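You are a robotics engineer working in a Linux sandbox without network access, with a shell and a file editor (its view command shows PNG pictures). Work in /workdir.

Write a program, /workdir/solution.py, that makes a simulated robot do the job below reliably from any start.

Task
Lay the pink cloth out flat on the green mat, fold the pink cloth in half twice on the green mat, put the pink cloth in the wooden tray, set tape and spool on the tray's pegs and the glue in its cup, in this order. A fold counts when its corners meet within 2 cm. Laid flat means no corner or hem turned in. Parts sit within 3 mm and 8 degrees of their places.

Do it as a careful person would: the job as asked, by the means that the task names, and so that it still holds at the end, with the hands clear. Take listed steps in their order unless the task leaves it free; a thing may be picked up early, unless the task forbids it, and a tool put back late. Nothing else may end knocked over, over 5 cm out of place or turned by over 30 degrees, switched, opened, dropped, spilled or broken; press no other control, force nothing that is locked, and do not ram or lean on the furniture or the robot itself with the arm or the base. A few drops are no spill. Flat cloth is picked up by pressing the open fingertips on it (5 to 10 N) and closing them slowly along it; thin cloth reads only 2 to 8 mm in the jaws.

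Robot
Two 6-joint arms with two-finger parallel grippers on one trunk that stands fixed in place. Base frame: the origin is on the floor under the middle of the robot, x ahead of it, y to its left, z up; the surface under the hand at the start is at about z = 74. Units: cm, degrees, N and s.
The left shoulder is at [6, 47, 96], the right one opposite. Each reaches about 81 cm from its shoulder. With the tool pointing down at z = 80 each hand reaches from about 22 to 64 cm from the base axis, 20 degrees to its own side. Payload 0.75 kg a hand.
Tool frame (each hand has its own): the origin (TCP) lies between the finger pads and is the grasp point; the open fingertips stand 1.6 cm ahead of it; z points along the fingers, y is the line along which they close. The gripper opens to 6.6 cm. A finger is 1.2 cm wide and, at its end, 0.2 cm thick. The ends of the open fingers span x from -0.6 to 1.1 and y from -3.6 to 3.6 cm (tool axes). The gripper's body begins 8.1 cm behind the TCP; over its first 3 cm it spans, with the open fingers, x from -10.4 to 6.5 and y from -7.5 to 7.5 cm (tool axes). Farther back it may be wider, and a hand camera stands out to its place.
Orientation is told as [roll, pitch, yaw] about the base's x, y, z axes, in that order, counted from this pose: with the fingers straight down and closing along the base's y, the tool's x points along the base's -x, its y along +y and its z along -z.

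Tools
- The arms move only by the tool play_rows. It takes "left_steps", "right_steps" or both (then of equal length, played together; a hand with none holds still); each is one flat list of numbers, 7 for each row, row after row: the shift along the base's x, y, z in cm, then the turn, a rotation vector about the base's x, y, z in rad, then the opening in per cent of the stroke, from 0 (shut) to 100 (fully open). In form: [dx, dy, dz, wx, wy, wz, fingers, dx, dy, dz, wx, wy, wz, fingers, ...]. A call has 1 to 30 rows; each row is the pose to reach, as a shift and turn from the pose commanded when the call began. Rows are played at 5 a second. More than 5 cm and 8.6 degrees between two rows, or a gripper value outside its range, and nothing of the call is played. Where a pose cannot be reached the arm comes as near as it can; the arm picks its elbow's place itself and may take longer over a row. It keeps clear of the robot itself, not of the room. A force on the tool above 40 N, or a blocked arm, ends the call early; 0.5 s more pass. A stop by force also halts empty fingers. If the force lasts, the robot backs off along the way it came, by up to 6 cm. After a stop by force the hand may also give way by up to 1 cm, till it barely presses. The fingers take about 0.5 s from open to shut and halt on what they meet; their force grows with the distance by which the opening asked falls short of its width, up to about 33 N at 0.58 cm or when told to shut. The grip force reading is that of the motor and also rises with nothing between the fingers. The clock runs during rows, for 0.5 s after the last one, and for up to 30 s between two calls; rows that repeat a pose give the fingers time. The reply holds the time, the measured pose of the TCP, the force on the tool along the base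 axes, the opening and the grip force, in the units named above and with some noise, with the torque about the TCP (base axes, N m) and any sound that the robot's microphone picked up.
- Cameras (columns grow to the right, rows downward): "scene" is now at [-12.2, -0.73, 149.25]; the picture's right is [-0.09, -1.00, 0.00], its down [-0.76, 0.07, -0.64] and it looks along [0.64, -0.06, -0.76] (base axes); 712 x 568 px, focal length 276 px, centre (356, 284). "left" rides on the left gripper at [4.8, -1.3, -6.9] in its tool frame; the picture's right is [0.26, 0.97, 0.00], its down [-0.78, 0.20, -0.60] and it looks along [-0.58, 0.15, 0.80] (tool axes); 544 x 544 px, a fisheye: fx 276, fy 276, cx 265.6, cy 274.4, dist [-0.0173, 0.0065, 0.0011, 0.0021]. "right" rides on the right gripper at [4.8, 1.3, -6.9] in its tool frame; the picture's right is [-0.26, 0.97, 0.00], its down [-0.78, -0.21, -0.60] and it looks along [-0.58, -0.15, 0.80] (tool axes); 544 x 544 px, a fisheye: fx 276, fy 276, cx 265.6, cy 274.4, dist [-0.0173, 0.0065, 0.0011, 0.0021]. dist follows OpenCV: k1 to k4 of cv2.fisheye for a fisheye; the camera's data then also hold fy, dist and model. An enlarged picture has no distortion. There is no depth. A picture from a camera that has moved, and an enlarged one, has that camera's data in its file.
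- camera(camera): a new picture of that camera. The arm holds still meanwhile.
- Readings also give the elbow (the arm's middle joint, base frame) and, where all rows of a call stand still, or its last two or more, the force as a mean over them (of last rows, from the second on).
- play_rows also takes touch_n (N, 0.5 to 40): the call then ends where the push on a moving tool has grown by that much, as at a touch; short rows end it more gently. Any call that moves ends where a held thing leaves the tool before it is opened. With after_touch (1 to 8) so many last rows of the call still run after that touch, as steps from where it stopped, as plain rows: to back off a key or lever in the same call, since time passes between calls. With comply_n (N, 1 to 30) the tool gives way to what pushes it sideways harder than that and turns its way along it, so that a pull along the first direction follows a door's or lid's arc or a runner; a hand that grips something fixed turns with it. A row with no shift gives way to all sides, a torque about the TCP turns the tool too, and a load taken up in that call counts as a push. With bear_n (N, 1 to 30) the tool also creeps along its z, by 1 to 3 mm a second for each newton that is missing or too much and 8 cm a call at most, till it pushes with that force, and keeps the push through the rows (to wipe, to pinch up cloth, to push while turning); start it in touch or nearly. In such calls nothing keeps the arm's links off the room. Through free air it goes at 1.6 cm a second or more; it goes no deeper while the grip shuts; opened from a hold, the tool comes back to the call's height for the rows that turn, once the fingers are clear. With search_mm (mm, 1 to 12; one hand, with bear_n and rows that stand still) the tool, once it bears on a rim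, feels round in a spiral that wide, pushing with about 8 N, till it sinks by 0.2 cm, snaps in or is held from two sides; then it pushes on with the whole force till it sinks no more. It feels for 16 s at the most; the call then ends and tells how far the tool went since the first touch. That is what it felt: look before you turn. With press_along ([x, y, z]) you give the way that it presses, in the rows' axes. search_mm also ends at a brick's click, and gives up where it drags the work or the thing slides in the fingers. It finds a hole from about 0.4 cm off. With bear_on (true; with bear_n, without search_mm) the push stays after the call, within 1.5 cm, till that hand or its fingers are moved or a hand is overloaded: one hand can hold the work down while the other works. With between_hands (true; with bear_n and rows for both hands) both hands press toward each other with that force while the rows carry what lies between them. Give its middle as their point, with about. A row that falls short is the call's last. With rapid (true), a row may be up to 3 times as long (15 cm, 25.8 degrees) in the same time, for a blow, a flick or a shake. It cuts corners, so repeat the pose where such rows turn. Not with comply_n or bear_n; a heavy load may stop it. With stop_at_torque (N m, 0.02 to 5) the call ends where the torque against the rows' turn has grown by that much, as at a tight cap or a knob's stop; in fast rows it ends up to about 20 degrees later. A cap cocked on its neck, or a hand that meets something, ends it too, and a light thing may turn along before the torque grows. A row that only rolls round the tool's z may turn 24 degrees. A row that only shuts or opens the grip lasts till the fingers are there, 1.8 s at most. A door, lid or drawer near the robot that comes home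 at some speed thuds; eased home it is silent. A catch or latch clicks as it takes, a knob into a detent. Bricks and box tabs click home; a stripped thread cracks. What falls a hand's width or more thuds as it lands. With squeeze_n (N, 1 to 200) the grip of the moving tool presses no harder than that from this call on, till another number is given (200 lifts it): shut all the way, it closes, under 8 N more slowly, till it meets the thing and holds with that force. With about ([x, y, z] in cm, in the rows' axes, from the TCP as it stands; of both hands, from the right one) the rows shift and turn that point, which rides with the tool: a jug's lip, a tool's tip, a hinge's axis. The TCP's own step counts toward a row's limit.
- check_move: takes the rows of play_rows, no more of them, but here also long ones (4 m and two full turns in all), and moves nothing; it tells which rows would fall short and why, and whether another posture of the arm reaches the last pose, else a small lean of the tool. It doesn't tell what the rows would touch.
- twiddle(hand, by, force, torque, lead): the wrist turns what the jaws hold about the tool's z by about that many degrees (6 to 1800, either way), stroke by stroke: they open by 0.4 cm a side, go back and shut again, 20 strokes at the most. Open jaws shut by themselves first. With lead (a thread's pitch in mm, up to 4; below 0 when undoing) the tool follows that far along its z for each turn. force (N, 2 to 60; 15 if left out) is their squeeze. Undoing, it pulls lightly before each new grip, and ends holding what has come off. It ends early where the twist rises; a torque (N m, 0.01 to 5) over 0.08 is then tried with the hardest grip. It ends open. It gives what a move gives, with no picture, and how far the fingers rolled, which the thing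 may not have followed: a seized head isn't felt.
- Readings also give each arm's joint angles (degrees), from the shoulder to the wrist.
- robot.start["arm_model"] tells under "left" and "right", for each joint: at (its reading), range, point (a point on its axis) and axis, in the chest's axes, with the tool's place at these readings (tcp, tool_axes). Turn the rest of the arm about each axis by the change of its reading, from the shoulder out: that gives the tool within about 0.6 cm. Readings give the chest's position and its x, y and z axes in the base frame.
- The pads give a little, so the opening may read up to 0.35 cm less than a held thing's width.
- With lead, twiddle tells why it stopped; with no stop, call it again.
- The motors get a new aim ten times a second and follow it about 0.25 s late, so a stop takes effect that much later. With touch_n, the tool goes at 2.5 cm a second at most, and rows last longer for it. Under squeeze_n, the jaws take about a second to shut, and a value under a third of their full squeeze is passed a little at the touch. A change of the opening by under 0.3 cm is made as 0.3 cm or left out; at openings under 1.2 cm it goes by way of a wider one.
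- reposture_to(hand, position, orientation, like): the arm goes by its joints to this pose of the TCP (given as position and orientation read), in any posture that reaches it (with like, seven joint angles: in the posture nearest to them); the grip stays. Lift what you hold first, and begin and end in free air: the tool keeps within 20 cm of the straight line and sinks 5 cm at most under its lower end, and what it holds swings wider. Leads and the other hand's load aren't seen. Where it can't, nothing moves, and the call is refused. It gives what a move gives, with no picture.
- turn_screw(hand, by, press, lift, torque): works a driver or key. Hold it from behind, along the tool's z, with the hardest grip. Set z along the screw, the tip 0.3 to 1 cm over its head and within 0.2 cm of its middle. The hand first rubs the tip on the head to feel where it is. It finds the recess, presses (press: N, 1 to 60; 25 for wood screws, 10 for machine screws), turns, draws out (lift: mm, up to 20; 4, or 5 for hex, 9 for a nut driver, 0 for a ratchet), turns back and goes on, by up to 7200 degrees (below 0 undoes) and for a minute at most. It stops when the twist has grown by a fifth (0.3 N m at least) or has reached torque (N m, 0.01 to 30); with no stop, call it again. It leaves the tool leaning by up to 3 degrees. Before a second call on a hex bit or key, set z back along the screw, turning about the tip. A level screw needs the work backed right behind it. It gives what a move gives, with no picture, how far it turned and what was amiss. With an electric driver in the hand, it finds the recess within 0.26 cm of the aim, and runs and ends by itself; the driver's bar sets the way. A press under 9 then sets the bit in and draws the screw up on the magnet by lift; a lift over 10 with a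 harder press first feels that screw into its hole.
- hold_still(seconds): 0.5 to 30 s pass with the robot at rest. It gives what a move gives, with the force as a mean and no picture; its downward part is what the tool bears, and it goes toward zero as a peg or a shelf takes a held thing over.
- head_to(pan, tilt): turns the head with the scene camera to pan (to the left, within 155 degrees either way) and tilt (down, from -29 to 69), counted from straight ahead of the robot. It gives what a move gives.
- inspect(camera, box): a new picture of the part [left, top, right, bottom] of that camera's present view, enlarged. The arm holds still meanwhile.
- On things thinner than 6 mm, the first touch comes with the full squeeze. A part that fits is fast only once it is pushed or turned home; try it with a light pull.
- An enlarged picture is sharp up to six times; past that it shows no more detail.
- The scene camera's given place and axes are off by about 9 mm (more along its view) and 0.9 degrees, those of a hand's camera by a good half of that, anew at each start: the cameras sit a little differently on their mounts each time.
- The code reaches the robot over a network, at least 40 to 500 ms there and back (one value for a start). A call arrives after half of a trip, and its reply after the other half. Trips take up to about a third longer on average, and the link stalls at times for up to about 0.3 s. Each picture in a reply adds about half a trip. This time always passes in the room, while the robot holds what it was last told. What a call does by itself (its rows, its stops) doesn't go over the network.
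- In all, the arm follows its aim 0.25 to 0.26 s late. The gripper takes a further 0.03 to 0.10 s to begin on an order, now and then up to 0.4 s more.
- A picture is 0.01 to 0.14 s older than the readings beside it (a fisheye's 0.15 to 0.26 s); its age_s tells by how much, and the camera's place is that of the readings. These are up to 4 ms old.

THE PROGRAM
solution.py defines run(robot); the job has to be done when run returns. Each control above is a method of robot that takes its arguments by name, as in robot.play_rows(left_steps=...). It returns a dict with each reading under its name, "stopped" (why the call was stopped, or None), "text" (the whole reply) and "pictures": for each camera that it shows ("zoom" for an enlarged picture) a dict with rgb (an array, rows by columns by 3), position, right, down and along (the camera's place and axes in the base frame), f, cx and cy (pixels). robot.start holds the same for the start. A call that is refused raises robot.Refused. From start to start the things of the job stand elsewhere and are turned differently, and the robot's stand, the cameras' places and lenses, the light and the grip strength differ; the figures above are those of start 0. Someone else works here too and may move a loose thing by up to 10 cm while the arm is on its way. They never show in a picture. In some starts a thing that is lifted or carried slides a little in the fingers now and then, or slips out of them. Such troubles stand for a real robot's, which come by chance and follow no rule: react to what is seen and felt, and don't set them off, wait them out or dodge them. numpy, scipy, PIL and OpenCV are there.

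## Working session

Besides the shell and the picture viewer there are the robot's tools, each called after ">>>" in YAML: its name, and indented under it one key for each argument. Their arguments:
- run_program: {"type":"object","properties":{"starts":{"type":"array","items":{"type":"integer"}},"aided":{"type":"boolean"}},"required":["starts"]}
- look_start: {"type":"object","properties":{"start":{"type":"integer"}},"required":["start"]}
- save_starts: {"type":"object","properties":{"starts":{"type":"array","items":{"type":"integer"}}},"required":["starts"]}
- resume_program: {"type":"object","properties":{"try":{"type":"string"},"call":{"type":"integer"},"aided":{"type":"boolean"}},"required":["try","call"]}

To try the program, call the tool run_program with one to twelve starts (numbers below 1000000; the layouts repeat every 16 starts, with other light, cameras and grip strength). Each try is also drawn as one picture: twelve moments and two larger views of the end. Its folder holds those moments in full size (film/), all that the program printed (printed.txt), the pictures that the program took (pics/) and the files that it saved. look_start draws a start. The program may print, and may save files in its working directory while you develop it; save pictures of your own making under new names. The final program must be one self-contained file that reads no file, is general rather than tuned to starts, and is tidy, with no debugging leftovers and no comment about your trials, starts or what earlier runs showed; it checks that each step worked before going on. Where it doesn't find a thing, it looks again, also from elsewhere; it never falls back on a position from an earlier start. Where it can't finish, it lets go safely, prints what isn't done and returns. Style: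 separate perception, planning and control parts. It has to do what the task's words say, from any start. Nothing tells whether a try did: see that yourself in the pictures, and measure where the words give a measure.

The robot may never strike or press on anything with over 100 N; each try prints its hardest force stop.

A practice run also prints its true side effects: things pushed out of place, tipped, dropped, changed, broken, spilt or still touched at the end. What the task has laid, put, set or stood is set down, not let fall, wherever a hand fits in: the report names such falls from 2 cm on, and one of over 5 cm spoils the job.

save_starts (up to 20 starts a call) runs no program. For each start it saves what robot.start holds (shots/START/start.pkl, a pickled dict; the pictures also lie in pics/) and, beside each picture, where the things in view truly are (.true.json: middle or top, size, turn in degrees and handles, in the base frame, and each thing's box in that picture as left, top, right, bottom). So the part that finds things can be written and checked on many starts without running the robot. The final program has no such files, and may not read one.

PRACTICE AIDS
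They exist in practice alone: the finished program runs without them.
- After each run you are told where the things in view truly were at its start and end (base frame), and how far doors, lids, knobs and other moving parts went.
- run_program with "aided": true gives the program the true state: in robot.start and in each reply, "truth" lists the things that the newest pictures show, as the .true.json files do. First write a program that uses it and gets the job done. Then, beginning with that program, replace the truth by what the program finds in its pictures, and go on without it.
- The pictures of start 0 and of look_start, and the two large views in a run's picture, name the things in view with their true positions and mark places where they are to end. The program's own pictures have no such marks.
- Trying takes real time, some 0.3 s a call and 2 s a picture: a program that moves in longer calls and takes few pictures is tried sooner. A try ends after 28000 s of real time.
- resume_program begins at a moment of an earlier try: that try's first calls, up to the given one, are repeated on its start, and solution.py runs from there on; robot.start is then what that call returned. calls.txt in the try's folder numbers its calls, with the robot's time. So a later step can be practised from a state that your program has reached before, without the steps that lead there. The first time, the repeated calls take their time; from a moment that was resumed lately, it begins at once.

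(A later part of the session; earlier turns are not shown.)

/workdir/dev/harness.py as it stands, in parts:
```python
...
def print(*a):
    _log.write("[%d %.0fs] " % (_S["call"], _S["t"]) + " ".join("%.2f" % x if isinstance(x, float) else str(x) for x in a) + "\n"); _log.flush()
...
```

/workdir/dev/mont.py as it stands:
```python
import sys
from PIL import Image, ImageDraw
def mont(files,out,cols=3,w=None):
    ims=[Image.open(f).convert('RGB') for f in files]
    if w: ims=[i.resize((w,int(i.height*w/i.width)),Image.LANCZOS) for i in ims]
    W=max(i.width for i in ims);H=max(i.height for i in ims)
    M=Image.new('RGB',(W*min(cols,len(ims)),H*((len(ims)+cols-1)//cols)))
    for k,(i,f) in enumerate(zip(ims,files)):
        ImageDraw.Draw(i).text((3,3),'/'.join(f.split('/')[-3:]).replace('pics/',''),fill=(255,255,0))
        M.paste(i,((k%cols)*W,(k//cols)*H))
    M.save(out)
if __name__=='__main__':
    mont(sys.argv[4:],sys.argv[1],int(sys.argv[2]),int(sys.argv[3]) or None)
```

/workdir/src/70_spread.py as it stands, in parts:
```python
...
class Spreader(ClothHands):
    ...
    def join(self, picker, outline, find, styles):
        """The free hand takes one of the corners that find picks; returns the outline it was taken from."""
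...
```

>>> run_program:
  starts: [0,1,2,3,4,5,6,7,8,9,10,11]
  aided: true

```text
start 0: the program ran to its end; ended at 357 s after 134 calls; force stops 0; side effects: none; picture: runs/009_start0/film.png
truly, at the start (base frame, cm): pink cloth middle [48.3, 33.6, 76.1], its own corners [[37.5, 38.9, 75.9], [41.9, 29.7, 75.0], [42.6, 21.3, 76.7], [56.2, 37.4, 74.1]], 23% lying open; green mat top [49.0, -10.0, 74.2], turned -90.0 degrees; wooden tray top [56.0, -47.0, 74.5], turned -90.0 degrees; narrow green tape roll middle [29.1, -37.7, 74.8], turned 178.0 degrees; copper wire spool middle [29.8, -47.5, 76.0], turned -67.0 degrees; small white glue bottle middle [42.5, -64.5, 78.7], turned -23.0 degrees; wooden tray middle [51.5, -47.0, 75.7], turned -90.0 degrees
truly, at the end (base frame, cm): pink cloth middle [44.1, -4.1, 74.5], its own corners [[62.7, -20.6, 74.5], [54.2, 10.1, 74.4], [27.0, 12.3, 74.7], [29.4, -21.7, 74.3]], 89% lying open; green mat top [49.0, -10.0, 74.2], turned -90.0 degrees; wooden tray top [56.0, -47.0, 74.5], turned -90.0 degrees; narrow green tape roll middle [29.1, -37.7, 74.8], turned 178.0 degrees; copper wire spool middle [29.8, -47.5, 76.0], turned -67.0 degrees; small white glue bottle middle [42.5, -64.5, 78.7], turned -23.0 degrees; wooden tray middle [51.5, -47.0, 75.7], turned -90.0 degrees
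EXC ^^^^^^^^^^^^^^^^^^^^^^^^^^^^^^^^^^^^^^^
  File "solution.py", line 1268, in g
    if before: before(*a, **k)
               ~~~~~~^^^^^^^^^
  File "<string>", line 8, in _time_limit
SystemError: time

start 1: the program ran to its end; ended at 348 s after 128 calls; force stops 0; side effects: kit cloth is still touched; picture: runs/009_start1/film.png
truly, at the start (base frame, cm): pink cloth middle [45.9, 35.7, 76.7], its own corners [[35.0, 41.4, 74.1], [40.2, 32.4, 77.1], [40.0, 25.0, 74.1], [53.9, 41.6, 74.1]], 23% lying open; green mat top [44.0, -5.0, 74.2], turned -90.0 degrees; wooden tray top [51.0, -42.0, 74.5], turned -90.0 degrees; narrow green tape roll middle [24.0, -33.5, 74.8], turned -177.0 degrees; copper wire spool middle [24.8, -43.6, 76.0], turned -179.0 degrees; small white glue bottle middle [25.1, -55.1, 78.7], turned 149.0 degrees; wooden tray middle [46.5, -42.0, 75.7], turned -90.0 degrees
truly, at the end (base frame, cm): pink cloth middle [37.3, -1.8, 75.2], its own corners [[28.4, 10.7, 75.7], [49.2, -3.9, 75.6], [24.4, -18.1, 77.6], [48.6, -3.4, 74.2]], 37% lying open; green mat top [44.0, -5.0, 74.2], turned -90.0 degrees; wooden tray top [51.0, -42.0, 74.5], turned -90.0 degrees; narrow green tape roll middle [24.0, -33.5, 74.8], turned -177.0 degrees; copper wire spool middle [24.8, -43.6, 76.0], turned -179.0 degrees; small white glue bottle middle [25.1, -55.1, 78.7], turned 149.0 degrees; wooden tray middle [46.5, -42.0, 75.7], turned -90.0 degrees
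EXC [0])
    ~~~~~~~~~~~~~~~~~~~~~^^^^^^^^^
  File "solution.py", line 1268, in g
    if before: before(*a, **k)
               ~~~~~~^^^^^^^^^
  File "<string>", line 8, in _time_limit
SystemError: time

start 2: the program ran to its end; ended at 417 s after 149 calls; force stops 0; side effects: kit cloth is still touched; picture: runs/009_start2/film.png
truly, at the start (base frame, cm): pink cloth middle [48.4, 31.3, 76.6], its own corners [[42.0, 41.1, 74.6], [41.3, 31.9, 75.2], [39.2, 21.7, 75.8], [56.8, 34.5, 74.1]], 26% lying open; green mat top [49.0, -10.0, 74.2], turned -90.0 degrees; wooden tray top [56.0, -47.0, 74.5], turned -90.0 degrees; narrow green tape roll middle [30.1, -37.9, 74.8], turned 178.0 degrees; copper wire spool middle [27.9, -45.9, 76.0], turned -173.0 degrees; small white glue bottle middle [29.2, -61.4, 78.7], turned -124.0 degrees; wooden tray middle [51.5, -47.0, 75.7], turned -90.0 degrees
truly, at the end (base frame, cm): pink cloth middle [39.0, -5.5, 75.5], its own corners [[32.4, 11.9, 77.9], [53.2, -4.3, 75.4], [35.7, -20.2, 75.5], [51.2, -1.3, 76.7]], 35% lying open; green mat top [49.0, -10.0, 74.2], turned -90.0 degrees; wooden tray top [56.0, -47.0, 74.5], turned -90.0 degrees; narrow green tape roll middle [30.1, -37.9, 74.8], turned 178.0 degrees; copper wire spool middle [27.9, -45.9, 76.0], turned -173.0 degrees; small white glue bottle middle [29.2, -61.4, 78.7], turned -124.0 degrees; wooden tray middle [51.5, -47.0, 75.7], turned -90.0 degrees
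EXC [0])
    ~~~~~~~~~~~~~~~~~~~~~^^^^^^^^^
  File "solution.py", line 1268, in g
    if before: before(*a, **k)
               ~~~~~~^^^^^^^^^
  File "<string>", line 8, in _time_limit
SystemError: time

start 3: the program ran to its end; ended at 377 s after 133 calls; force stops 0; side effects: none; picture: runs/009_start3/film.png
truly, at the start (base frame, cm): pink cloth middle [55.5, 30.5, 76.4], its own corners [[46.3, 37.8, 74.1], [49.5, 27.9, 76.2], [46.9, 21.9, 74.4], [62.0, 33.1, 77.7]], 19% lying open; green mat top [49.0, -10.0, 74.2], turned -90.0 degrees; wooden tray top [56.0, -47.0, 74.5], turned -90.0 degrees; narrow green tape roll middle [28.9, -39.4, 74.8], turned -175.0 degrees; copper wire spool middle [28.7, -46.6, 76.0], turned 172.0 degrees; small white glue bottle middle [39.8, -63.7, 78.7], turned 152.0 degrees; wooden tray middle [51.5, -47.0, 75.7], turned -90.0 degrees
truly, at the end (base frame, cm): pink cloth middle [43.2, -8.1, 74.6], its own corners [[26.9, 10.7, 74.5], [55.9, 3.7, 74.3], [58.9, -26.3, 74.6], [26.6, -23.7, 74.3]], 83% lying open; green mat top [49.0, -10.0, 74.2], turned -90.0 degrees; wooden tray top [56.0, -47.0, 74.5], turned -90.0 degrees; narrow green tape roll middle [28.9, -39.4, 74.8], turned -175.0 degrees; copper wire spool middle [28.7, -46.6, 76.0], turned 172.0 degrees; small white glue bottle middle [39.8, -63.7, 78.7], turned 152.0 degrees; wooden tray middle [51.5, -47.0, 75.7], turned -90.0 degrees
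EXC ^^^^^^^^^^^^^^^^^^^^^^^^^^^^^^^^^^^^^^^
  File "solution.py", line 1268, in g
    if before: before(*a, **k)
               ~~~~~~^^^^^^^^^
  File "<string>", line 8, in _time_limit
SystemError: time

start 4: the program ran to its end; ended at 414 s after 156 calls; force stops 0; side effects: none; picture: runs/009_start4/film.png
truly, at the start (base frame, cm): pink cloth middle [44.1, 36.0, 76.5], its own corners [[38.2, 45.6, 74.2], [38.7, 35.5, 74.1], [34.3, 26.9, 74.1], [50.5, 38.9, 74.0]], 27% lying open; green mat top [44.0, -5.0, 74.2], turned -90.0 degrees; wooden tray top [51.0, -42.0, 74.5], turned -90.0 degrees; narrow green tape roll middle [25.0, -32.5, 74.8], turned -180.0 degrees; copper wire spool middle [23.3, -39.9, 76.0], turned 179.0 degrees; small white glue bottle middle [24.5, -50.5, 78.7], turned 43.0 degrees; wooden tray middle [46.5, -42.0, 75.7], turned -90.0 degrees
truly, at the end (base frame, cm): pink cloth middle [41.6, -0.8, 74.7], its own corners [[27.7, -18.4, 75.0], [51.9, -13.4, 74.8], [58.3, 17.0, 74.5], [25.9, 14.1, 74.4]], 77% lying open; green mat top [44.0, -5.0, 74.2], turned -90.0 degrees; wooden tray top [51.0, -42.0, 74.5], turned -90.0 degrees; narrow green tape roll middle [25.0, -32.5, 74.8], turned -180.0 degrees; copper wire spool middle [23.3, -39.9, 76.0], turned 179.0 degrees; small white glue bottle middle [24.5, -50.5, 78.7], turned 43.0 degrees; wooden tray middle [46.5, -42.0, 75.7], turned -90.0 degrees
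EXC ^^^^^^^^^^^^^^^^^^^^^^^^^^^^^^^^^^^^^^^
  File "solution.py", line 1268, in g
    if before: before(*a, **k)
               ~~~~~~^^^^^^^^^
  File "<string>", line 8, in _time_limit
SystemError: time

start 5: the program ran to its end; ended at 370 s after 134 calls; force stops 0; side effects: none; picture: runs/009_start5/film.png
truly, at the start (base frame, cm): pink cloth middle [38.0, 35.4, 76.5], its own corners [[31.1, 45.6, 74.8], [32.3, 35.2, 76.5], [29.1, 24.3, 75.2], [49.7, 37.7, 74.1]], 27% lying open; green mat top [44.0, -5.0, 74.2], turned -90.0 degrees; wooden tray top [51.0, -42.0, 74.5], turned -90.0 degrees; narrow green tape roll middle [24.4, -36.3, 74.8], turned 173.0 degrees; copper wire spool middle [24.1, -59.1, 76.0], turned -120.0 degrees; small white glue bottle middle [24.8, -43.7, 78.7], turned 142.0 degrees; wooden tray middle [46.5, -42.0, 75.7], turned -90.0 degrees
truly, at the end (base frame, cm): pink cloth middle [40.8, -0.6, 74.7], its own corners [[57.3, 16.7, 74.6], [26.1, 16.8, 74.3], [23.9, -18.5, 74.4], [53.2, -12.5, 74.3]], 84% lying open; green mat top [44.0, -5.0, 74.2], turned -90.0 degrees; wooden tray top [51.0, -42.0, 74.5], turned -90.0 degrees; narrow green tape roll middle [24.4, -36.3, 74.8], turned 173.0 degrees; copper wire spool middle [24.1, -59.1, 76.0], turned -120.0 degrees; small white glue bottle middle [24.8, -43.7, 78.7], turned 142.0 degrees; wooden tray middle [46.5, -42.0, 75.7], turned -90.0 degrees
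EXC ^^^^^^^^^^^^^^^^^^^^^^^^^^^^^^^^^^^^^^^
  File "solution.py", line 1268, in g
    if before: before(*a, **k)
               ~~~~~~^^^^^^^^^
  File "<string>", line 8, in _time_limit
SystemError: time

start 6: the program ran to its end; ended at 374 s after 130 calls; force stops 0; side effects: kit cloth is still touched; picture: runs/009_start6/film.png
truly, at the start (base frame, cm): pink cloth middle [49.2, 29.6, 76.6], its own corners [[41.3, 37.7, 74.5], [43.7, 28.7, 74.2], [40.0, 22.9, 76.0], [56.9, 32.6, 74.1]], 23% lying open; green mat top [49.0, -10.0, 74.2], turned -90.0 degrees; wooden tray top [56.0, -47.0, 74.5], turned -90.0 degrees; narrow green tape roll middle [30.2, -39.7, 74.8], turned -180.0 degrees; copper wire spool middle [30.4, -46.4, 76.0], turned 176.0 degrees; small white glue bottle middle [28.7, -62.5, 78.7], turned 161.0 degrees; wooden tray middle [51.5, -47.0, 75.7], turned -90.0 degrees
truly, at the end (base frame, cm): pink cloth middle [48.8, -5.6, 74.7], its own corners [[33.0, -16.2, 74.3], [63.8, -20.7, 75.9], [63.4, 9.3, 75.7], [31.9, 8.2, 74.3]], 77% lying open; green mat top [49.0, -10.0, 74.2], turned -90.0 degrees; wooden tray top [56.0, -47.0, 74.5], turned -90.0 degrees; narrow green tape roll middle [30.2, -39.7, 74.8], turned -180.0 degrees; copper wire spool middle [30.4, -46.4, 76.0], turned 176.0 degrees; small white glue bottle middle [28.7, -62.5, 78.7], turned 161.0 degrees; wooden tray middle [51.5, -47.0, 75.7], turned -90.0 degrees
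EXC [0])
    ~~~~~~~~~~~~~~~~~~~~~^^^^^^^^^
  File "solution.py", line 1268, in g
    if before: before(*a, **k)
               ~~~~~~^^^^^^^^^
  File "<string>", line 8, in _time_limit
SystemError: time

start 7: the program ran to its end; ended at 221 s after 90 calls; force stops 0; side effects: none; picture: runs/009_start7/film.png
truly, at the start (base frame, cm): pink cloth middle [47.5, 32.1, 76.5], its own corners [[36.7, 33.5, 74.3], [43.6, 27.7, 74.1], [43.6, 23.8, 74.6], [50.9, 37.3, 74.1]], 20% lying open; green mat top [49.0, -10.0, 74.2], turned -90.0 degrees; wooden tray top [56.0, -47.0, 74.5], turned -90.0 degrees; narrow green tape roll middle [29.9, -39.7, 74.8], turned -175.0 degrees; copper wire spool middle [30.6, -46.9, 76.0], turned 172.0 degrees; small white glue bottle middle [30.0, -54.9, 78.7], turned -167.0 degrees; wooden tray middle [51.5, -47.0, 75.7], turned -90.0 degrees
truly, at the end (base frame, cm): pink cloth middle [36.7, 2.6, 74.7], its own corners [[34.6, 10.6, 74.5], [36.4, 11.2, 75.7], [28.5, 9.9, 74.3], [29.1, 10.8, 74.3]], 24% lying open; green mat top [49.0, -10.0, 74.2], turned -90.0 degrees; wooden tray top [56.0, -47.0, 74.5], turned -90.0 degrees; narrow green tape roll middle [29.9, -39.7, 74.8], turned -175.0 degrees; copper wire spool middle [30.6, -46.9, 76.0], turned 172.0 degrees; small white glue bottle middle [30.0, -54.9, 78.7], turned -167.0 degrees; wooden tray middle [51.5, -47.0, 75.7], turned -90.0 degrees

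start 8: the program ran to its end; ended at 356 s after 135 calls; force stops 0; side effects: none; picture: runs/009_start8/film.png
truly, at the start (base frame, cm): pink cloth middle [53.9, 31.2, 76.5], its own corners [[45.2, 40.0, 74.8], [48.9, 30.3, 75.6], [44.3, 20.4, 75.1], [58.6, 35.4, 75.2]], 24% lying open; green mat top [49.0, -10.0, 74.2], turned -90.0 degrees; wooden tray top [56.0, -47.0, 74.5], turned -90.0 degrees; narrow green tape roll middle [29.6, -40.5, 74.8], turned 172.0 degrees; copper wire spool middle [29.0, -49.8, 76.0], turned -179.0 degrees; small white glue bottle middle [30.4, -55.7, 78.7], turned -61.0 degrees; wooden tray middle [51.5, -47.0, 75.7], turned -90.0 degrees
truly, at the end (base frame, cm): pink cloth middle [45.5, -6.4, 74.6], its own corners [[26.9, 8.1, 74.4], [30.3, -21.4, 75.8], [56.8, -23.4, 74.3], [58.4, 9.0, 74.6]], 83% lying open; green mat top [49.0, -10.0, 74.2], turned -90.0 degrees; wooden tray top [56.0, -47.0, 74.5], turned -90.0 degrees; narrow green tape roll middle [29.6, -40.5, 74.8], turned 172.0 degrees; copper wire spool middle [29.0, -49.8, 76.0], turned -179.0 degrees; small white glue bottle middle [30.4, -55.7, 78.7], turned -61.0 degrees; wooden tray middle [51.5, -47.0, 75.7], turned -90.0 degrees
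EXC ^^^^^^^^^^^^^^^^^^^^^^^^^^^^^^^^^^^^^^^
  File "solution.py", line 1268, in g
    if before: before(*a, **k)
               ~~~~~~^^^^^^^^^
  File "<string>", line 8, in _time_limit
SystemError: time

start 9: the program ran to its end; ended at 370 s after 137 calls; force stops 0; side effects: none; picture: runs/009_start9/film.png
truly, at the start (base frame, cm): pink cloth middle [45.2, 39.9, 76.3], its own corners [[34.0, 44.1, 74.2], [43.3, 36.9, 74.1], [43.8, 32.3, 77.2], [51.1, 48.9, 74.1]], 26% lying open; green mat top [44.0, -5.0, 74.2], turned -90.0 degrees; wooden tray top [51.0, -42.0, 74.5], turned -90.0 degrees; narrow green tape roll middle [24.6, -33.8, 74.8], turned -164.0 degrees; copper wire spool middle [24.6, -42.4, 76.0], turned 148.0 degrees; small white glue bottle middle [23.8, -52.7, 78.7], turned -32.0 degrees; wooden tray middle [46.5, -42.0, 75.7], turned -90.0 degrees
truly, at the end (base frame, cm): pink cloth middle [42.4, -0.7, 74.5], its own corners [[54.8, 8.5, 74.3], [58.9, -17.8, 74.3], [24.3, -16.9, 75.5], [29.7, 16.2, 74.3]], 85% lying open; green mat top [44.0, -5.0, 74.2], turned -90.0 degrees; wooden tray top [51.0, -42.0, 74.5], turned -90.0 degrees; narrow green tape roll middle [24.6, -33.8, 74.8], turned -164.0 degrees; copper wire spool middle [24.6, -42.4, 76.0], turned 148.0 degrees; small white glue bottle middle [23.8, -52.7, 78.7], turned -32.0 degrees; wooden tray middle [46.5, -42.0, 75.7], turned -90.0 degrees
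EXC ^^^^^^^^^^^^^^^^^^^^^^^^^^^^^^^^^^^^^^^
  File "solution.py", line 1268, in g
    if before: before(*a, **k)
               ~~~~~~^^^^^^^^^
  File "<string>", line 8, in _time_limit
SystemError: time

start 10: the program ran to its end; ended at 365 s after 127 calls; force stops 0; side effects: kit cloth is still touched; picture: runs/009_start10/film.png
truly, at the start (base frame, cm): pink cloth middle [56.3, 28.9, 76.4], its own corners [[45.7, 35.5, 74.3], [50.3, 27.9, 75.8], [50.6, 16.2, 74.1], [67.4, 33.9, 74.1]], 28% lying open; green mat top [49.0, -10.0, 74.2], turned -90.0 degrees; wooden tray top [56.0, -47.0, 74.5], turned -90.0 degrees; narrow green tape roll middle [28.9, -38.6, 74.8], turned -180.0 degrees; copper wire spool middle [29.8, -46.6, 76.0], turned 174.0 degrees; small white glue bottle middle [29.4, -64.0, 78.7], turned 61.0 degrees; wooden tray middle [51.5, -47.0, 75.7], turned -90.0 degrees
truly, at the end (base frame, cm): pink cloth middle [51.7, -11.5, 74.7], its own corners [[58.3, 9.4, 76.1], [61.3, -17.4, 74.3], [35.9, -25.0, 74.3], [62.4, -22.4, 74.3]], 46% lying open; green mat top [49.0, -10.0, 74.2], turned -90.0 degrees; wooden tray top [56.0, -47.0, 74.5], turned -90.0 degrees; narrow green tape roll middle [28.9, -38.6, 74.8], turned -180.0 degrees; copper wire spool middle [29.8, -46.6, 76.0], turned 174.0 degrees; small white glue bottle middle [29.4, -64.0, 78.7], turned 61.0 degrees; wooden tray middle [51.5, -47.0, 75.7], turned -90.0 degrees
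EXC [0])
    ~~~~~~~~~~~~~~~~~~~~~^^^^^^^^^
  File "solution.py", line 1268, in g
    if before: before(*a, **k)
               ~~~~~~^^^^^^^^^
  File "<string>", line 8, in _time_limit
SystemError: time

start 11: the program ran to its end; ended at 399 s after 129 calls; force stops 0; side effects: none; picture: runs/009_start11/film.png
truly, at the start (base frame, cm): pink cloth middle [43.0, 37.2, 76.3], its own corners [[36.2, 46.3, 74.1], [37.0, 36.9, 74.1], [33.9, 26.6, 74.8], [50.1, 39.8, 74.1]], 25% lying open; green mat top [44.0, -5.0, 74.2], turned -90.0 degrees; wooden tray top [51.0, -42.0, 74.5], turned -90.0 degrees; narrow green tape roll middle [24.5, -34.2, 74.8], turned -173.0 degrees; copper wire spool middle [24.7, -44.7, 76.0], turned 174.0 degrees; small white glue bottle middle [33.7, -58.9, 78.7], turned -114.0 degrees; wooden tray middle [46.5, -42.0, 75.7], turned -90.0 degrees
truly, at the end (base frame, cm): pink cloth middle [37.2, -2.9, 74.9], its own corners [[55.8, -17.5, 74.3], [27.9, -15.7, 74.3], [21.1, 13.4, 74.3], [46.8, 2.3, 74.4]], 60% lying open; green mat top [44.0, -5.0, 74.2], turned -90.0 degrees; wooden tray top [51.0, -42.0, 74.5], turned -90.0 degrees; narrow green tape roll middle [24.5, -34.2, 74.8], turned -173.0 degrees; copper wire spool middle [24.7, -44.7, 76.0], turned 174.0 degrees; small white glue bottle middle [33.7, -58.9, 78.7], turned -114.0 degrees; wooden tray middle [46.5, -42.0, 75.7], turned -90.0 degrees
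EXC ^^^^^^^^^^^^^^^^^^^^^^^^^^^^^^^^^^^^^^^
  File "solution.py", line 1268, in g
    if before: before(*a, **k)
               ~~~~~~^^^^^^^^^
  File "<string>", line 8, in _time_limit
SystemError: time
```

```bash
cd /workdir; cat > dev/brief.py <<'E'
import sys,re
for d in sys.argv[1:]:
    print('==',d)
    out=[]
    for l in open(d+'/log.txt'):
        l=l.strip()
        m=re.match(r'\[(\d+) (\d+)s\]\s+(.*)',l)
        if not m: continue
        c,t,x=m.groups()
        if x.startswith('look'):
            p=x.split(); out.append(f"{p[1][1:4]}:{p[-1]}")
        elif x.startswith('take'):
            out.append('take'+''.join(re.findall(r"\('(.)",x)).upper()+('+' if '-> True' in x else '-')+x[x.rfind('['):].replace(' ',''))
        elif x.startswith(('OPEN','LAY')): out.append(f"\n  [{c} {t}] "+x.split()[0][:12]+' '+' '.join(re.findall(r"span [\d.]+ way -?\d+|True|False",x)))
        elif x.startswith('pull'): out.append('pull'+re.search(r'span ([\d.]+)',x).group(1))
        elif x.startswith(('STOP','spreading','fold','FLAT')): out.append('<'+x[:60]+'>')
    print(' '.join(out))
E
python3 dev/brief.py runs/009_start{0,1,2,3,4,5,6,7,8,9,10,11}; python3 dev/mont.py /tmp/m.png 7 280 runs/009_start0/d*_scene.jpg runs/009_start5/d*_scene.jpg runs/009_start7/d*_scene.jpg
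```

```text
== runs/009_start0
001:0.23 takeL+[0.27,6.61] 
  [22 43] OPEN_FROM_CO  003:0.34 takeR+[0.27,0.23] 
  [32 77] LAY_FROM_SID span 36.3 way 49 False 005:0.42 takeR+[0.27,1.03] 
  [43 107] LAY_FLAT span 26.0 way 50 True 007:0.87 
  [50 130] LAY_FROM_HEM  takeLR-[0.23,0.0] 010:0.82 
  [61 152] LAY_FROM_HEM  takeLR+[0.3,0.19] 
  [68 167] LAY_FLAT span 22.5 way 89 True pull23.7 pull24.6 013:0.82 
  [77 195] LAY_FROM_HEM  takeLR+[0.23,0.3] 
  [83 210] LAY_FLAT span 23.8 way 93 True pull25.2 016:0.85 
  [91 235] LAY_FROM_HEM  takeLR+[0.23,0.27] 
  [97 250] LAY_FLAT span 23.8 way 90 True pull25.6 019:0.89 
  [105 275] LAY_FROM_HEM  takeLR+[0.19,0.19] 
  [111 290] LAY_FLAT span 24.0 way 89 True pull25.4 022:0.90 
  [119 315] LAY_FROM_HEM  takeLR+[0.19,0.19] 
  [126 331] LAY_FLAT span 23.6 way 87 True pull24.6 025:0.89
== runs/009_start1
001:0.23 takeL+[0.25,6.59] 
  [22 38] OPEN_FROM_CO  003:0.39 takeR+[5.96,0.22] 
  [34 75] OPEN_FROM_CO  005:0.24 takeL+[0.15,0.22] 
  [43 99] LAY_FROM_SID span 33.6 way 125 False 007:0.43 takeL+[0.22,0.22] 
  [54 134] LAY_FLAT span 27.1 way 145 True 009:0.95 
  [61 155] LAY_FROM_HEM  takeLR+[0.2,0.22] 
  [67 168] LAY_FLAT span 24.3 way 94 True pull25.3 012:0.84 
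  [75 191] LAY_FROM_HEM  takeLR+[0.2,0.24] 
  [81 204] LAY_FLAT span 21.6 way 92 True pull23.0 pull25.0 015:0.76 takeR+[5.96,0.27] 
  [96 251] OPEN_FROM_CO  017:0.30 takeL+[0.31,0.25] 
  [105 280] LAY_FROM_SID span 23.6 way 128 False 019:0.28 takeL+[0.21,0.24] 
  [115 310] LAY_FLAT span 32.0 way 114 True 021:0.35 takeR+[6.01,0.18]
== runs/009_start2
001:0.26 <STOP stopped in row 13 (left hand): the held thing left the > takeL+[0.55,6.57] 
  [22 36] OPEN_FROM_CO  003:0.25 takeR-[6.02,0.0] 005:0.27 takeL+[0.22,5.96] 
  [43 104] OPEN_FROM_CO  007:0.37 takeR+[6.01,0.36] 
  [54 136] OPEN_FROM_CO  009:0.40 takeL+[0.21,0.34] 
  [63 166] LAY_FROM_SID span 25.6 way 114 False 011:0.45 takeL-[6.59,0.35] 013:0.48 takeL+[0.2,0.35] 
  [78 202] LAY_FLAT span 19.9 way 161 True pull20.5 015:0.68 
  [86 229] LAY_FROM_HEM  takeLR+[0.22,0.41] 
  [93 250] LAY_FLAT span 16.9 way 89 False pull17.1 018:0.70 takeR+[5.98,0.29] 
  [107 294] OPEN_FROM_CO  020:0.32 takeL+[0.25,6.01] 
  [118 326] OPEN_FROM_CO  022:0.34 takeR+[0.27,0.31] 
  [126 354] LAY_FROM_SID span 23.7 way 55 False 024:0.34 takeR+[0.41,1.23] 
  [137 382] LAY_FLAT span 37.2 way 65 True 026:0.36 takeL+[0.24,5.96]
== runs/009_start3
001:0.19 takeL+[0.22,6.56] 
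  [22 39] OPEN_FROM_CO  003:0.33 takeR+[6.02,0.24] 
  [34 79] OPEN_FROM_CO  005:0.33 takeL+[0.28,0.24] 
  [43 108] LAY_FROM_SID span 27.6 way 121 False 007:0.36 takeL+[0.16,0.22] 
  [53 135] LAY_FLAT span 24.7 way 133 True pull25.5 009:0.80 
  [61 160] LAY_FROM_HEM  takeLR+[0.18,0.32] 
  [67 174] LAY_FLAT span 22.3 way 95 True pull24.1 pull26.2 012:0.80 takeR+[5.98,0.32] 
  [81 219] OPEN_FROM_CO  014:0.29 takeL+[0.24,6.02] 
  [91 254] OPEN_FROM_CO  016:0.35 takeR+[0.24,0.16] 
  [100 280] LAY_FROM_SID span 37.8 way 55 False 018:0.48 takeR+[0.22,0.2] 
  [111 313] LAY_FLAT span 27.3 way 43 True 020:0.80 
  [118 336] LAY_FROM_HEM  takeLR+[0.22,0.18] 
  [125 352] LAY_FLAT span 21.4 way 89 True pull22.4 023:0.83
== runs/009_start4
001:0.27 takeL+[0.29,6.59] 
  [23 37] OPEN_FROM_CO  003:0.28 takeR+[6.01,0.29] 
  [35 70] OPEN_FROM_CO  005:0.34 takeL+[0.29,0.25] 
  [44 99] LAY_FROM_SID span 23.9 way 112 False 007:0.75 008:0.79 
  [51 116] LAY_FROM_HEM  takeLR+[0.22,0.22] 
  [57 129] LAY_FLAT span 25.4 way 94 True 011:0.77 takeR+[6.05,0.22] 
  [70 166] OPEN_FROM_CO  013:0.32 takeL+[0.29,5.98] 
  [82 203] OPEN_FROM_CO  015:0.43 takeR+[0.29,0.22] 
  [90 227] LAY_FROM_SID span 23.1 way 53 False 017:0.62 takeR+[0.29,0.25] 
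  [101 257] LAY_FLAT span 27.9 way 23 True 019:0.71 
  [108 278] LAY_FROM_HEM  takeLR+[0.22,0.22] 
  [115 292] LAY_FLAT span 24.1 way 94 True pull25.2 022:0.62 takeR+[5.98,0.32] 
  [128 331] OPEN_FROM_CO  024:0.33 takeL+[0.32,0.32] 
  [137 359] LAY_FROM_SID span 28.2 way 118 False 026:0.40 takeL+[0.4,0.29] 
  [148 390] LAY_FLAT span 22.7 way 138 True pull22.5 028:0.77
== runs/009_start5
001:0.27 takeL+[0.77,6.59] 
  [22 37] OPEN_FROM_CO  003:0.26 takeR+[5.98,0.19] 
  [33 75] OPEN_FROM_CO  005:0.37 takeL+[0.29,0.19] 
  [42 104] LAY_FROM_SID span 36.0 way 122 False 007:0.47 takeL+[0.22,0.19] 
  [53 136] LAY_FLAT span 29.8 way 130 True 009:0.85 
  [60 158] LAY_FROM_HEM  takeLR+[0.22,0.26] 
  [66 172] LAY_FLAT span 26.8 way 83 True 012:0.86 
  [73 194] LAY_FROM_HEM  takeLR+[0.19,0.19] 
  [79 208] LAY_FLAT span 25.4 way 93 True 015:0.82 
  [86 229] LAY_FROM_HEM  takeLR+[0.19,0.19] 
  [92 243] LAY_FLAT span 22.0 way 94 True pull23.4 pull23.8 018:0.76 takeL+[0.22,5.95] 
  [106 287] OPEN_FROM_CO  020:0.38 takeR+[0.22,0.16] 
  [115 312] LAY_FROM_SID span 29.3 way 59 False 022:0.54 takeR+[0.22,0.26] 
  [126 345] LAY_FLAT span 24.8 way 29 True pull25.4 024:0.84
== runs/009_start6
001:0.23 takeL+[0.23,6.6] 
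  [23 48] OPEN_FROM_CO  003:0.24 takeR+[6.01,0.16] 
  [34 80] OPEN_FROM_CO  005:0.27 takeL+[0.3,0.16] 
  [42 108] LAY_FROM_SID span 30.6 way 130 False 007:0.35 takeL+[0.21,0.16] 
  [53 141] LAY_FLAT span 28.7 way 121 True 009:0.91 
  [60 164] LAY_FROM_HEM  takeLR+[0.2,0.2] 
  [67 179] LAY_FLAT span 25.3 way 86 True 012:0.69 takeR+[5.97,0.16] 
  [80 220] OPEN_FROM_CO  014:0.32 takeL+[0.34,0.16] 
  [89 251] LAY_FROM_SID span 28.7 way 125 False 016:0.63 takeL+[0.26,0.16] 
  [100 283] LAY_FLAT span 21.7 way 161 True pull22.6 018:0.84 
  [108 309] LAY_FROM_HEM  takeLR+[0.16,0.2] 
  [115 326] LAY_FLAT span 22.9 way 94 False pull24.3 pull25.3 021:0.78 takeL+[0.2,5.96]
== runs/009_start7
001:0.20 takeL+[0.21,6.6] 
  [22 37] OPEN_FROM_CO  003:0.28 takeR+[5.98,0.26] 
  [33 79] OPEN_FROM_CO  005:0.29 takeL+[0.21,0.26] 
  [41 107] LAY_FROM_SID span 36.8 way 132 False 007:0.54 takeL+[0.21,0.23] 
  [52 139] LAY_FLAT span 27.2 way 137 True 009:0.96 <FLAT> 010:0.96 takeLR+[0.18,0.21] <fold1 ('X', 6.0, 30) True> 013:0.45 016:0.45 017:0.45 <fold2 width 0.34> 018:0.22 020:0.24
== runs/009_start8
001:0.24 takeL+[0.34,6.6] 
  [22 39] OPEN_FROM_CO  003:0.31 takeR+[6.04,1.05] 
  [33 71] OPEN_FROM_CO  005:0.35 takeL+[0.22,1.05] 
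  [41 99] LAY_FROM_SID span 23.6 way 119 False 007:0.67 008:0.71 
  [48 118] LAY_FROM_HEM  takeLR+[0.22,0.25] 
  [55 137] LAY_FLAT span 23.9 way 71 True pull24.8 011:0.80 
  [63 161] LAY_FROM_HEM  takeLR+[0.22,0.43] 
  [70 175] LAY_FLAT span 22.8 way 91 True pull22.8 014:0.78 takeL+[0.22,5.95] 
  [84 217] OPEN_FROM_CO  016:0.32 takeR+[0.22,0.22] 
  [93 245] LAY_FROM_SID span 28.4 way 56 False 018:0.67 takeR+[0.22,0.25] 
  [104 280] LAY_FLAT span 27.1 way 30 True 020:0.94 
  [111 302] LAY_FROM_HEM  takeLR+[0.22,0.19] 
  [118 316] LAY_FLAT span 26.7 way 84 True 023:0.89 
  [125 337] LAY_FROM_HEM  takeLR-[0.22,0.09] 026:0.83
== runs/009_start9
001:0.26 takeL+[0.81,6.6] 
  [22 35] OPEN_FROM_CO  003:0.29 takeR+[6.04,0.19] 
  [34 73] OPEN_FROM_CO  005:0.33 takeL+[0.19,0.19] 
  [43 102] LAY_FROM_SID span 35.3 way 127 False 007:0.44 takeL+[0.19,0.19] 
  [54 134] LAY_FLAT span 19.7 way 137 True pull21.1 pull22.5 pull22.6 009:0.96 
  [64 164] LAY_FROM_HEM  takeLR+[0.19,0.22] 
  [70 177] LAY_FLAT span 25.4 way 97 True 012:0.78 takeR+[5.95,0.22] 
  [82 216] OPEN_FROM_CO  014:0.32 takeL+[0.25,0.22] 
  [91 245] LAY_FROM_SID span 27.4 way 121 False 016:0.38 takeL+[0.15,0.19] 
  [102 273] LAY_FLAT span 27.1 way 133 True 018:0.87 
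  [109 295] LAY_FROM_HEM  takeLR+[0.19,0.22] 
  [115 308] LAY_FLAT span 24.8 way 86 True pull25.4 021:0.83 
  [123 332] LAY_FROM_HEM  takeLR+[0.9,0.19] 
  [129 346] LAY_FLAT span 22.9 way 90 True pull24.0 024:0.85
== runs/009_start10
001:0.28 takeL+[0.62,6.59] 
  [22 37] OPEN_FROM_CO  003:0.29 takeR+[6.02,0.35] 
  [34 72] OPEN_FROM_CO  005:0.34 takeL+[0.22,0.34] 
  [42 100] LAY_FROM_SID span 23.3 way 112 False 007:0.48 takeL+[0.34,0.34] 
  [53 133] LAY_FLAT span 20.6 way 158 True pull22.0 pull22.4 009:0.68 
  [62 161] LAY_FROM_HEM  takeLR+[0.18,0.3] 
  [68 181] LAY_FLAT span 24.0 way 100 True pull25.2 012:0.67 takeL+[0.21,6.02] 
  [81 224] OPEN_FROM_CO  014:0.40 takeR+[0.21,0.29] 
  [89 248] LAY_FROM_SID span 28.1 way 50 False 016:0.36 takeR+[0.21,0.19] 
  [99 279] LAY_FLAT span 25.2 way 65 True 018:0.46 
  [106 301] LAY_FROM_HEM  takeLR+[0.22,0.4] 
  [113 320] LAY_FLAT span 23.3 way 130 False pull23.9 021:0.49 takeL+[0.21,6.02]
== runs/009_start11
001:0.25 takeL+[0.68,6.59] 
  [22 44] OPEN_FROM_CO  003:0.30 takeR+[6.01,0.25] 
  [34 85] OPEN_FROM_CO  005:0.33 takeL+[0.29,0.25] 
  [42 116] LAY_FROM_SID span 24.4 way 126 False 007:0.43 takeL+[0.22,0.25] 
  [52 150] LAY_FLAT span 40.2 way 121 True 009:0.39 takeR+[6.01,0.22] 
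  [64 190] OPEN_FROM_CO  011:0.38 takeL+[0.29,0.22] 
  [73 221] LAY_FROM_SID span 26.1 way 122 False 013:0.32 takeL+[0.22,0.25] 
  [83 255] LAY_FLAT span 40.8 way 113 True 015:0.37 takeL-[6.59,5.98] 017:0.37 takeL+[0.32,5.98] 
  [101 309] OPEN_FROM_CO  019:0.32 takeR+[0.29,0.25] 
  [110 340] LAY_FROM_SID span 35.7 way 55 False 021:0.48 takeR+[0.29,0.25] 
  [121 373] LAY_FLAT span 24.2 way 42 True pull24.7 023:0.60
```

View /tmp/m.png

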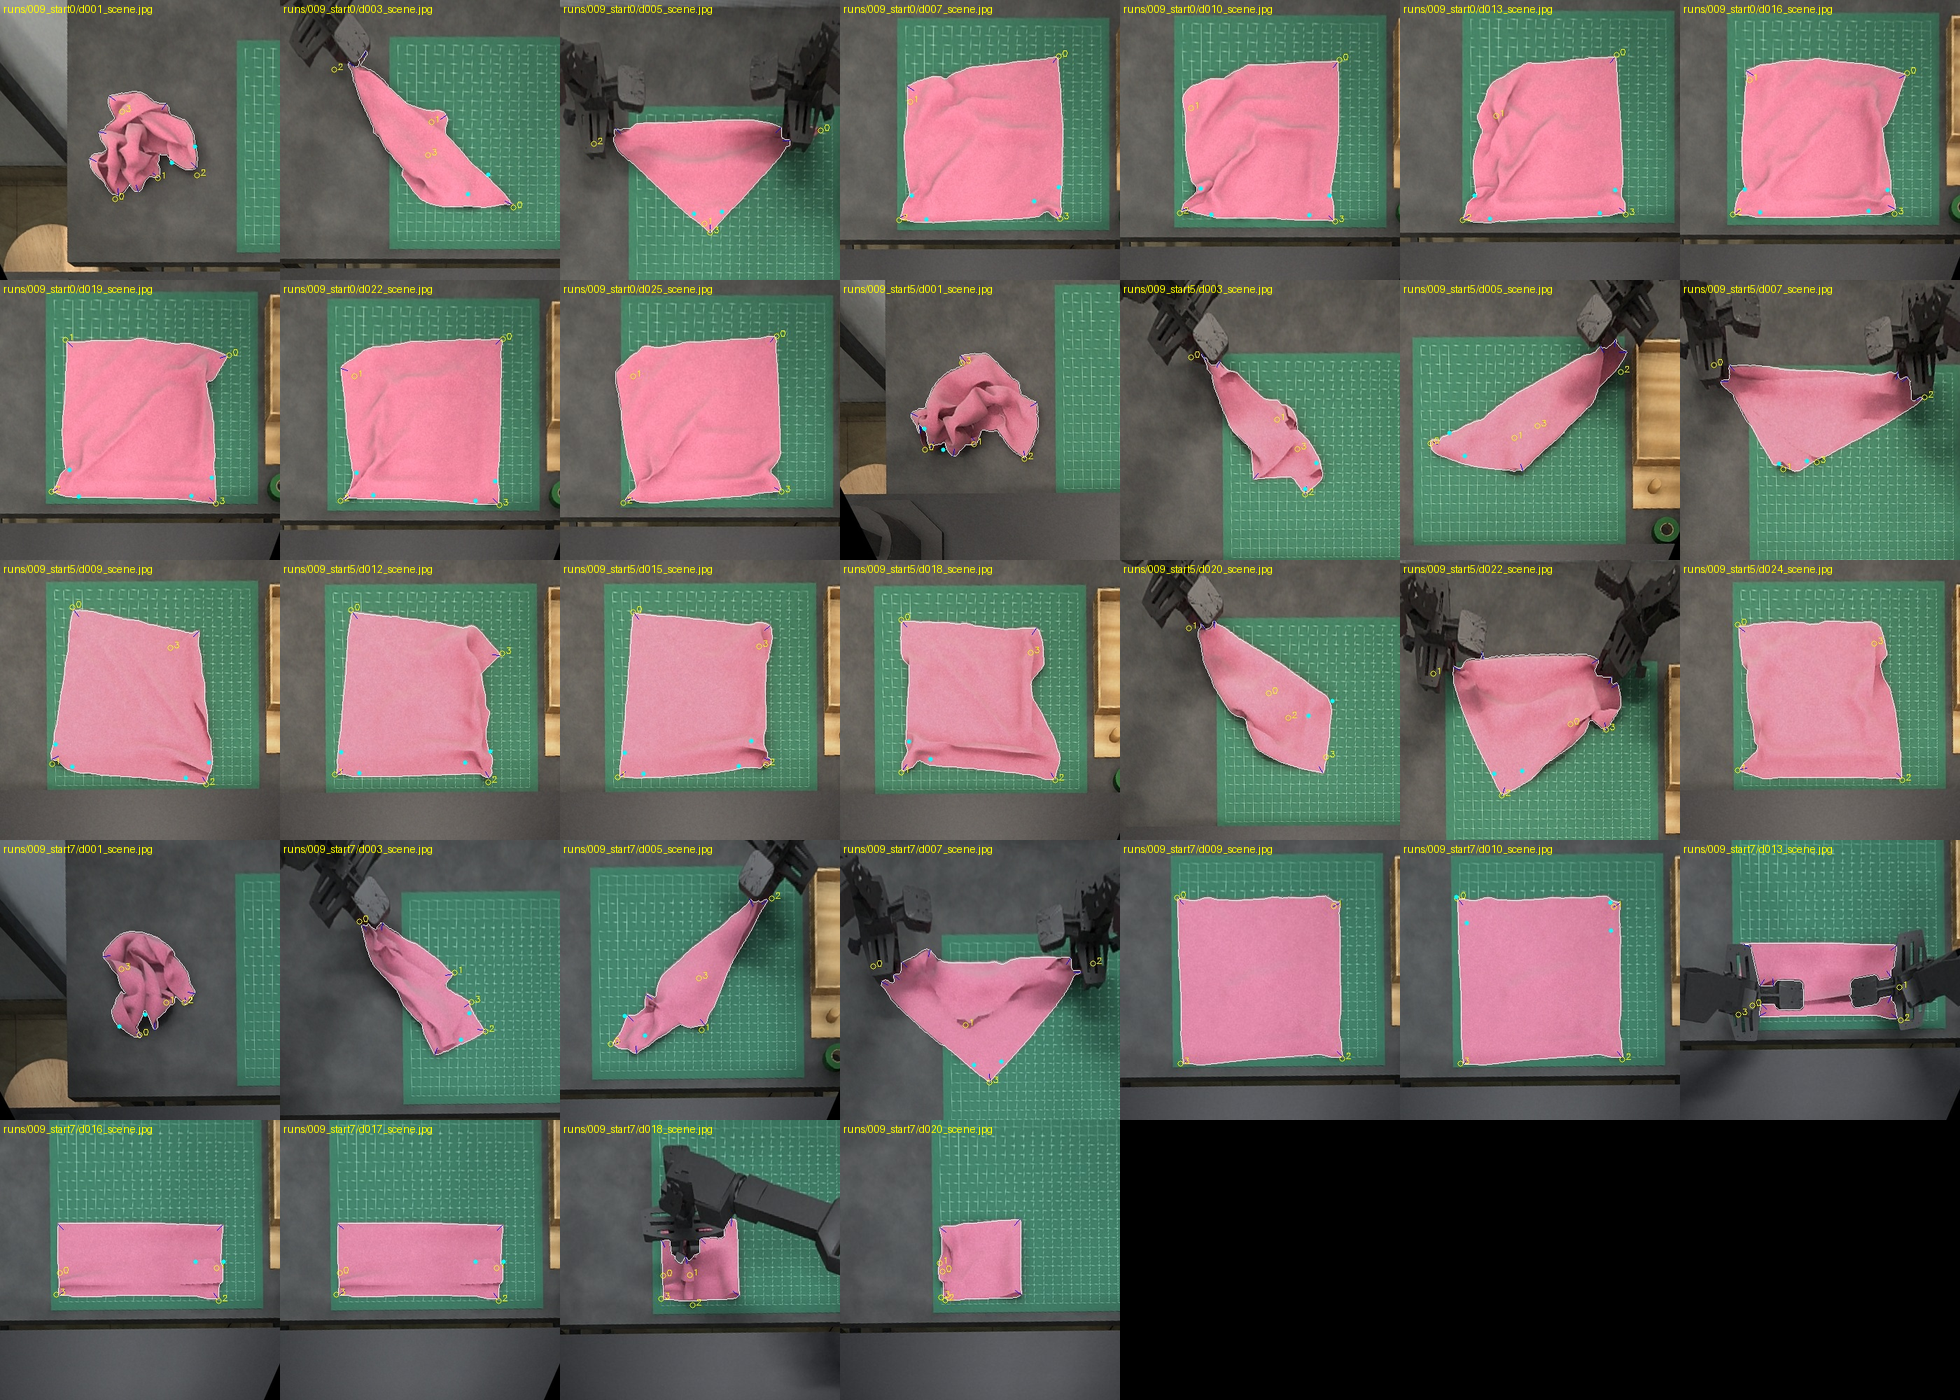

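```bash
cd /workdir && f(){ s=$1; shift; for n in $@; do echo runs/009_start$s/d${n}_scene.jpg; done; }; python3 dev/mont.py /tmp/m.png 6 320 $(f 1 009 012 015) $(f 2 015 018) $(f 3 009 012 020 023) $(f 4 008 011 019 022 028) $(f 6 009 012 018 021) $(f 8 008 011 014 020 023 026) $(f 9 009 012 018 021 024) $(f 10 009); grep -h "flat?" runs/009_start{1,6,8,9,7}/log.txt | awk '$6>0.88' | cut -c1-170
```

```text
[61 155s]   flat? False cover 0.946 sides [34.1 33.7 32.3 34.4] diag [46.8 48.3] dents [0.3 0.1 0.6 0. ] margin 0.7 hems [2.3, 3.4, 4.1, 5.9]
[60 164s]   flat? False cover 0.892 sides [29.8 33.8 32.1 33.8] diag [47.4 44.2] dents [0.3 0.8 0.3 0.2] margin 1.3 hems [3.8, 4.9, 6.7, 6.7]
[111 302s]   flat? False cover 0.944 sides [33.4 33.  33.2 33.4] diag [45.4 48.5] dents [0.  0.8 0.  0. ] margin -1.3 hems [6.3, 6.4, 6.9, 7.0, 9.9, 11.0]
[125 337s]   flat? False cover 0.887 sides [32.  32.4 30.7 33.2] diag [44.6 46.2] dents [0.3 0.5 0.  0. ] margin 2.5 hems [6.5, 6.7, 7.2, 9.4]
[64 164s]   flat? False cover 0.961 sides [34.6 33.8 34.1 34.3] diag [48.3 48.5] dents [0.3 0.7 0.  0.4] margin -1.6 hems [1.7, 2.7, 3.5, 3.6]
[59 161s]   flat? True cover 0.966 sides [35.3 34.1 33.  34.4] diag [48.7 48. ] dents [0.  0.6 0.5 0.2] margin 0.5 hems [2.1, 2.6, 5.3, 6.0]
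```

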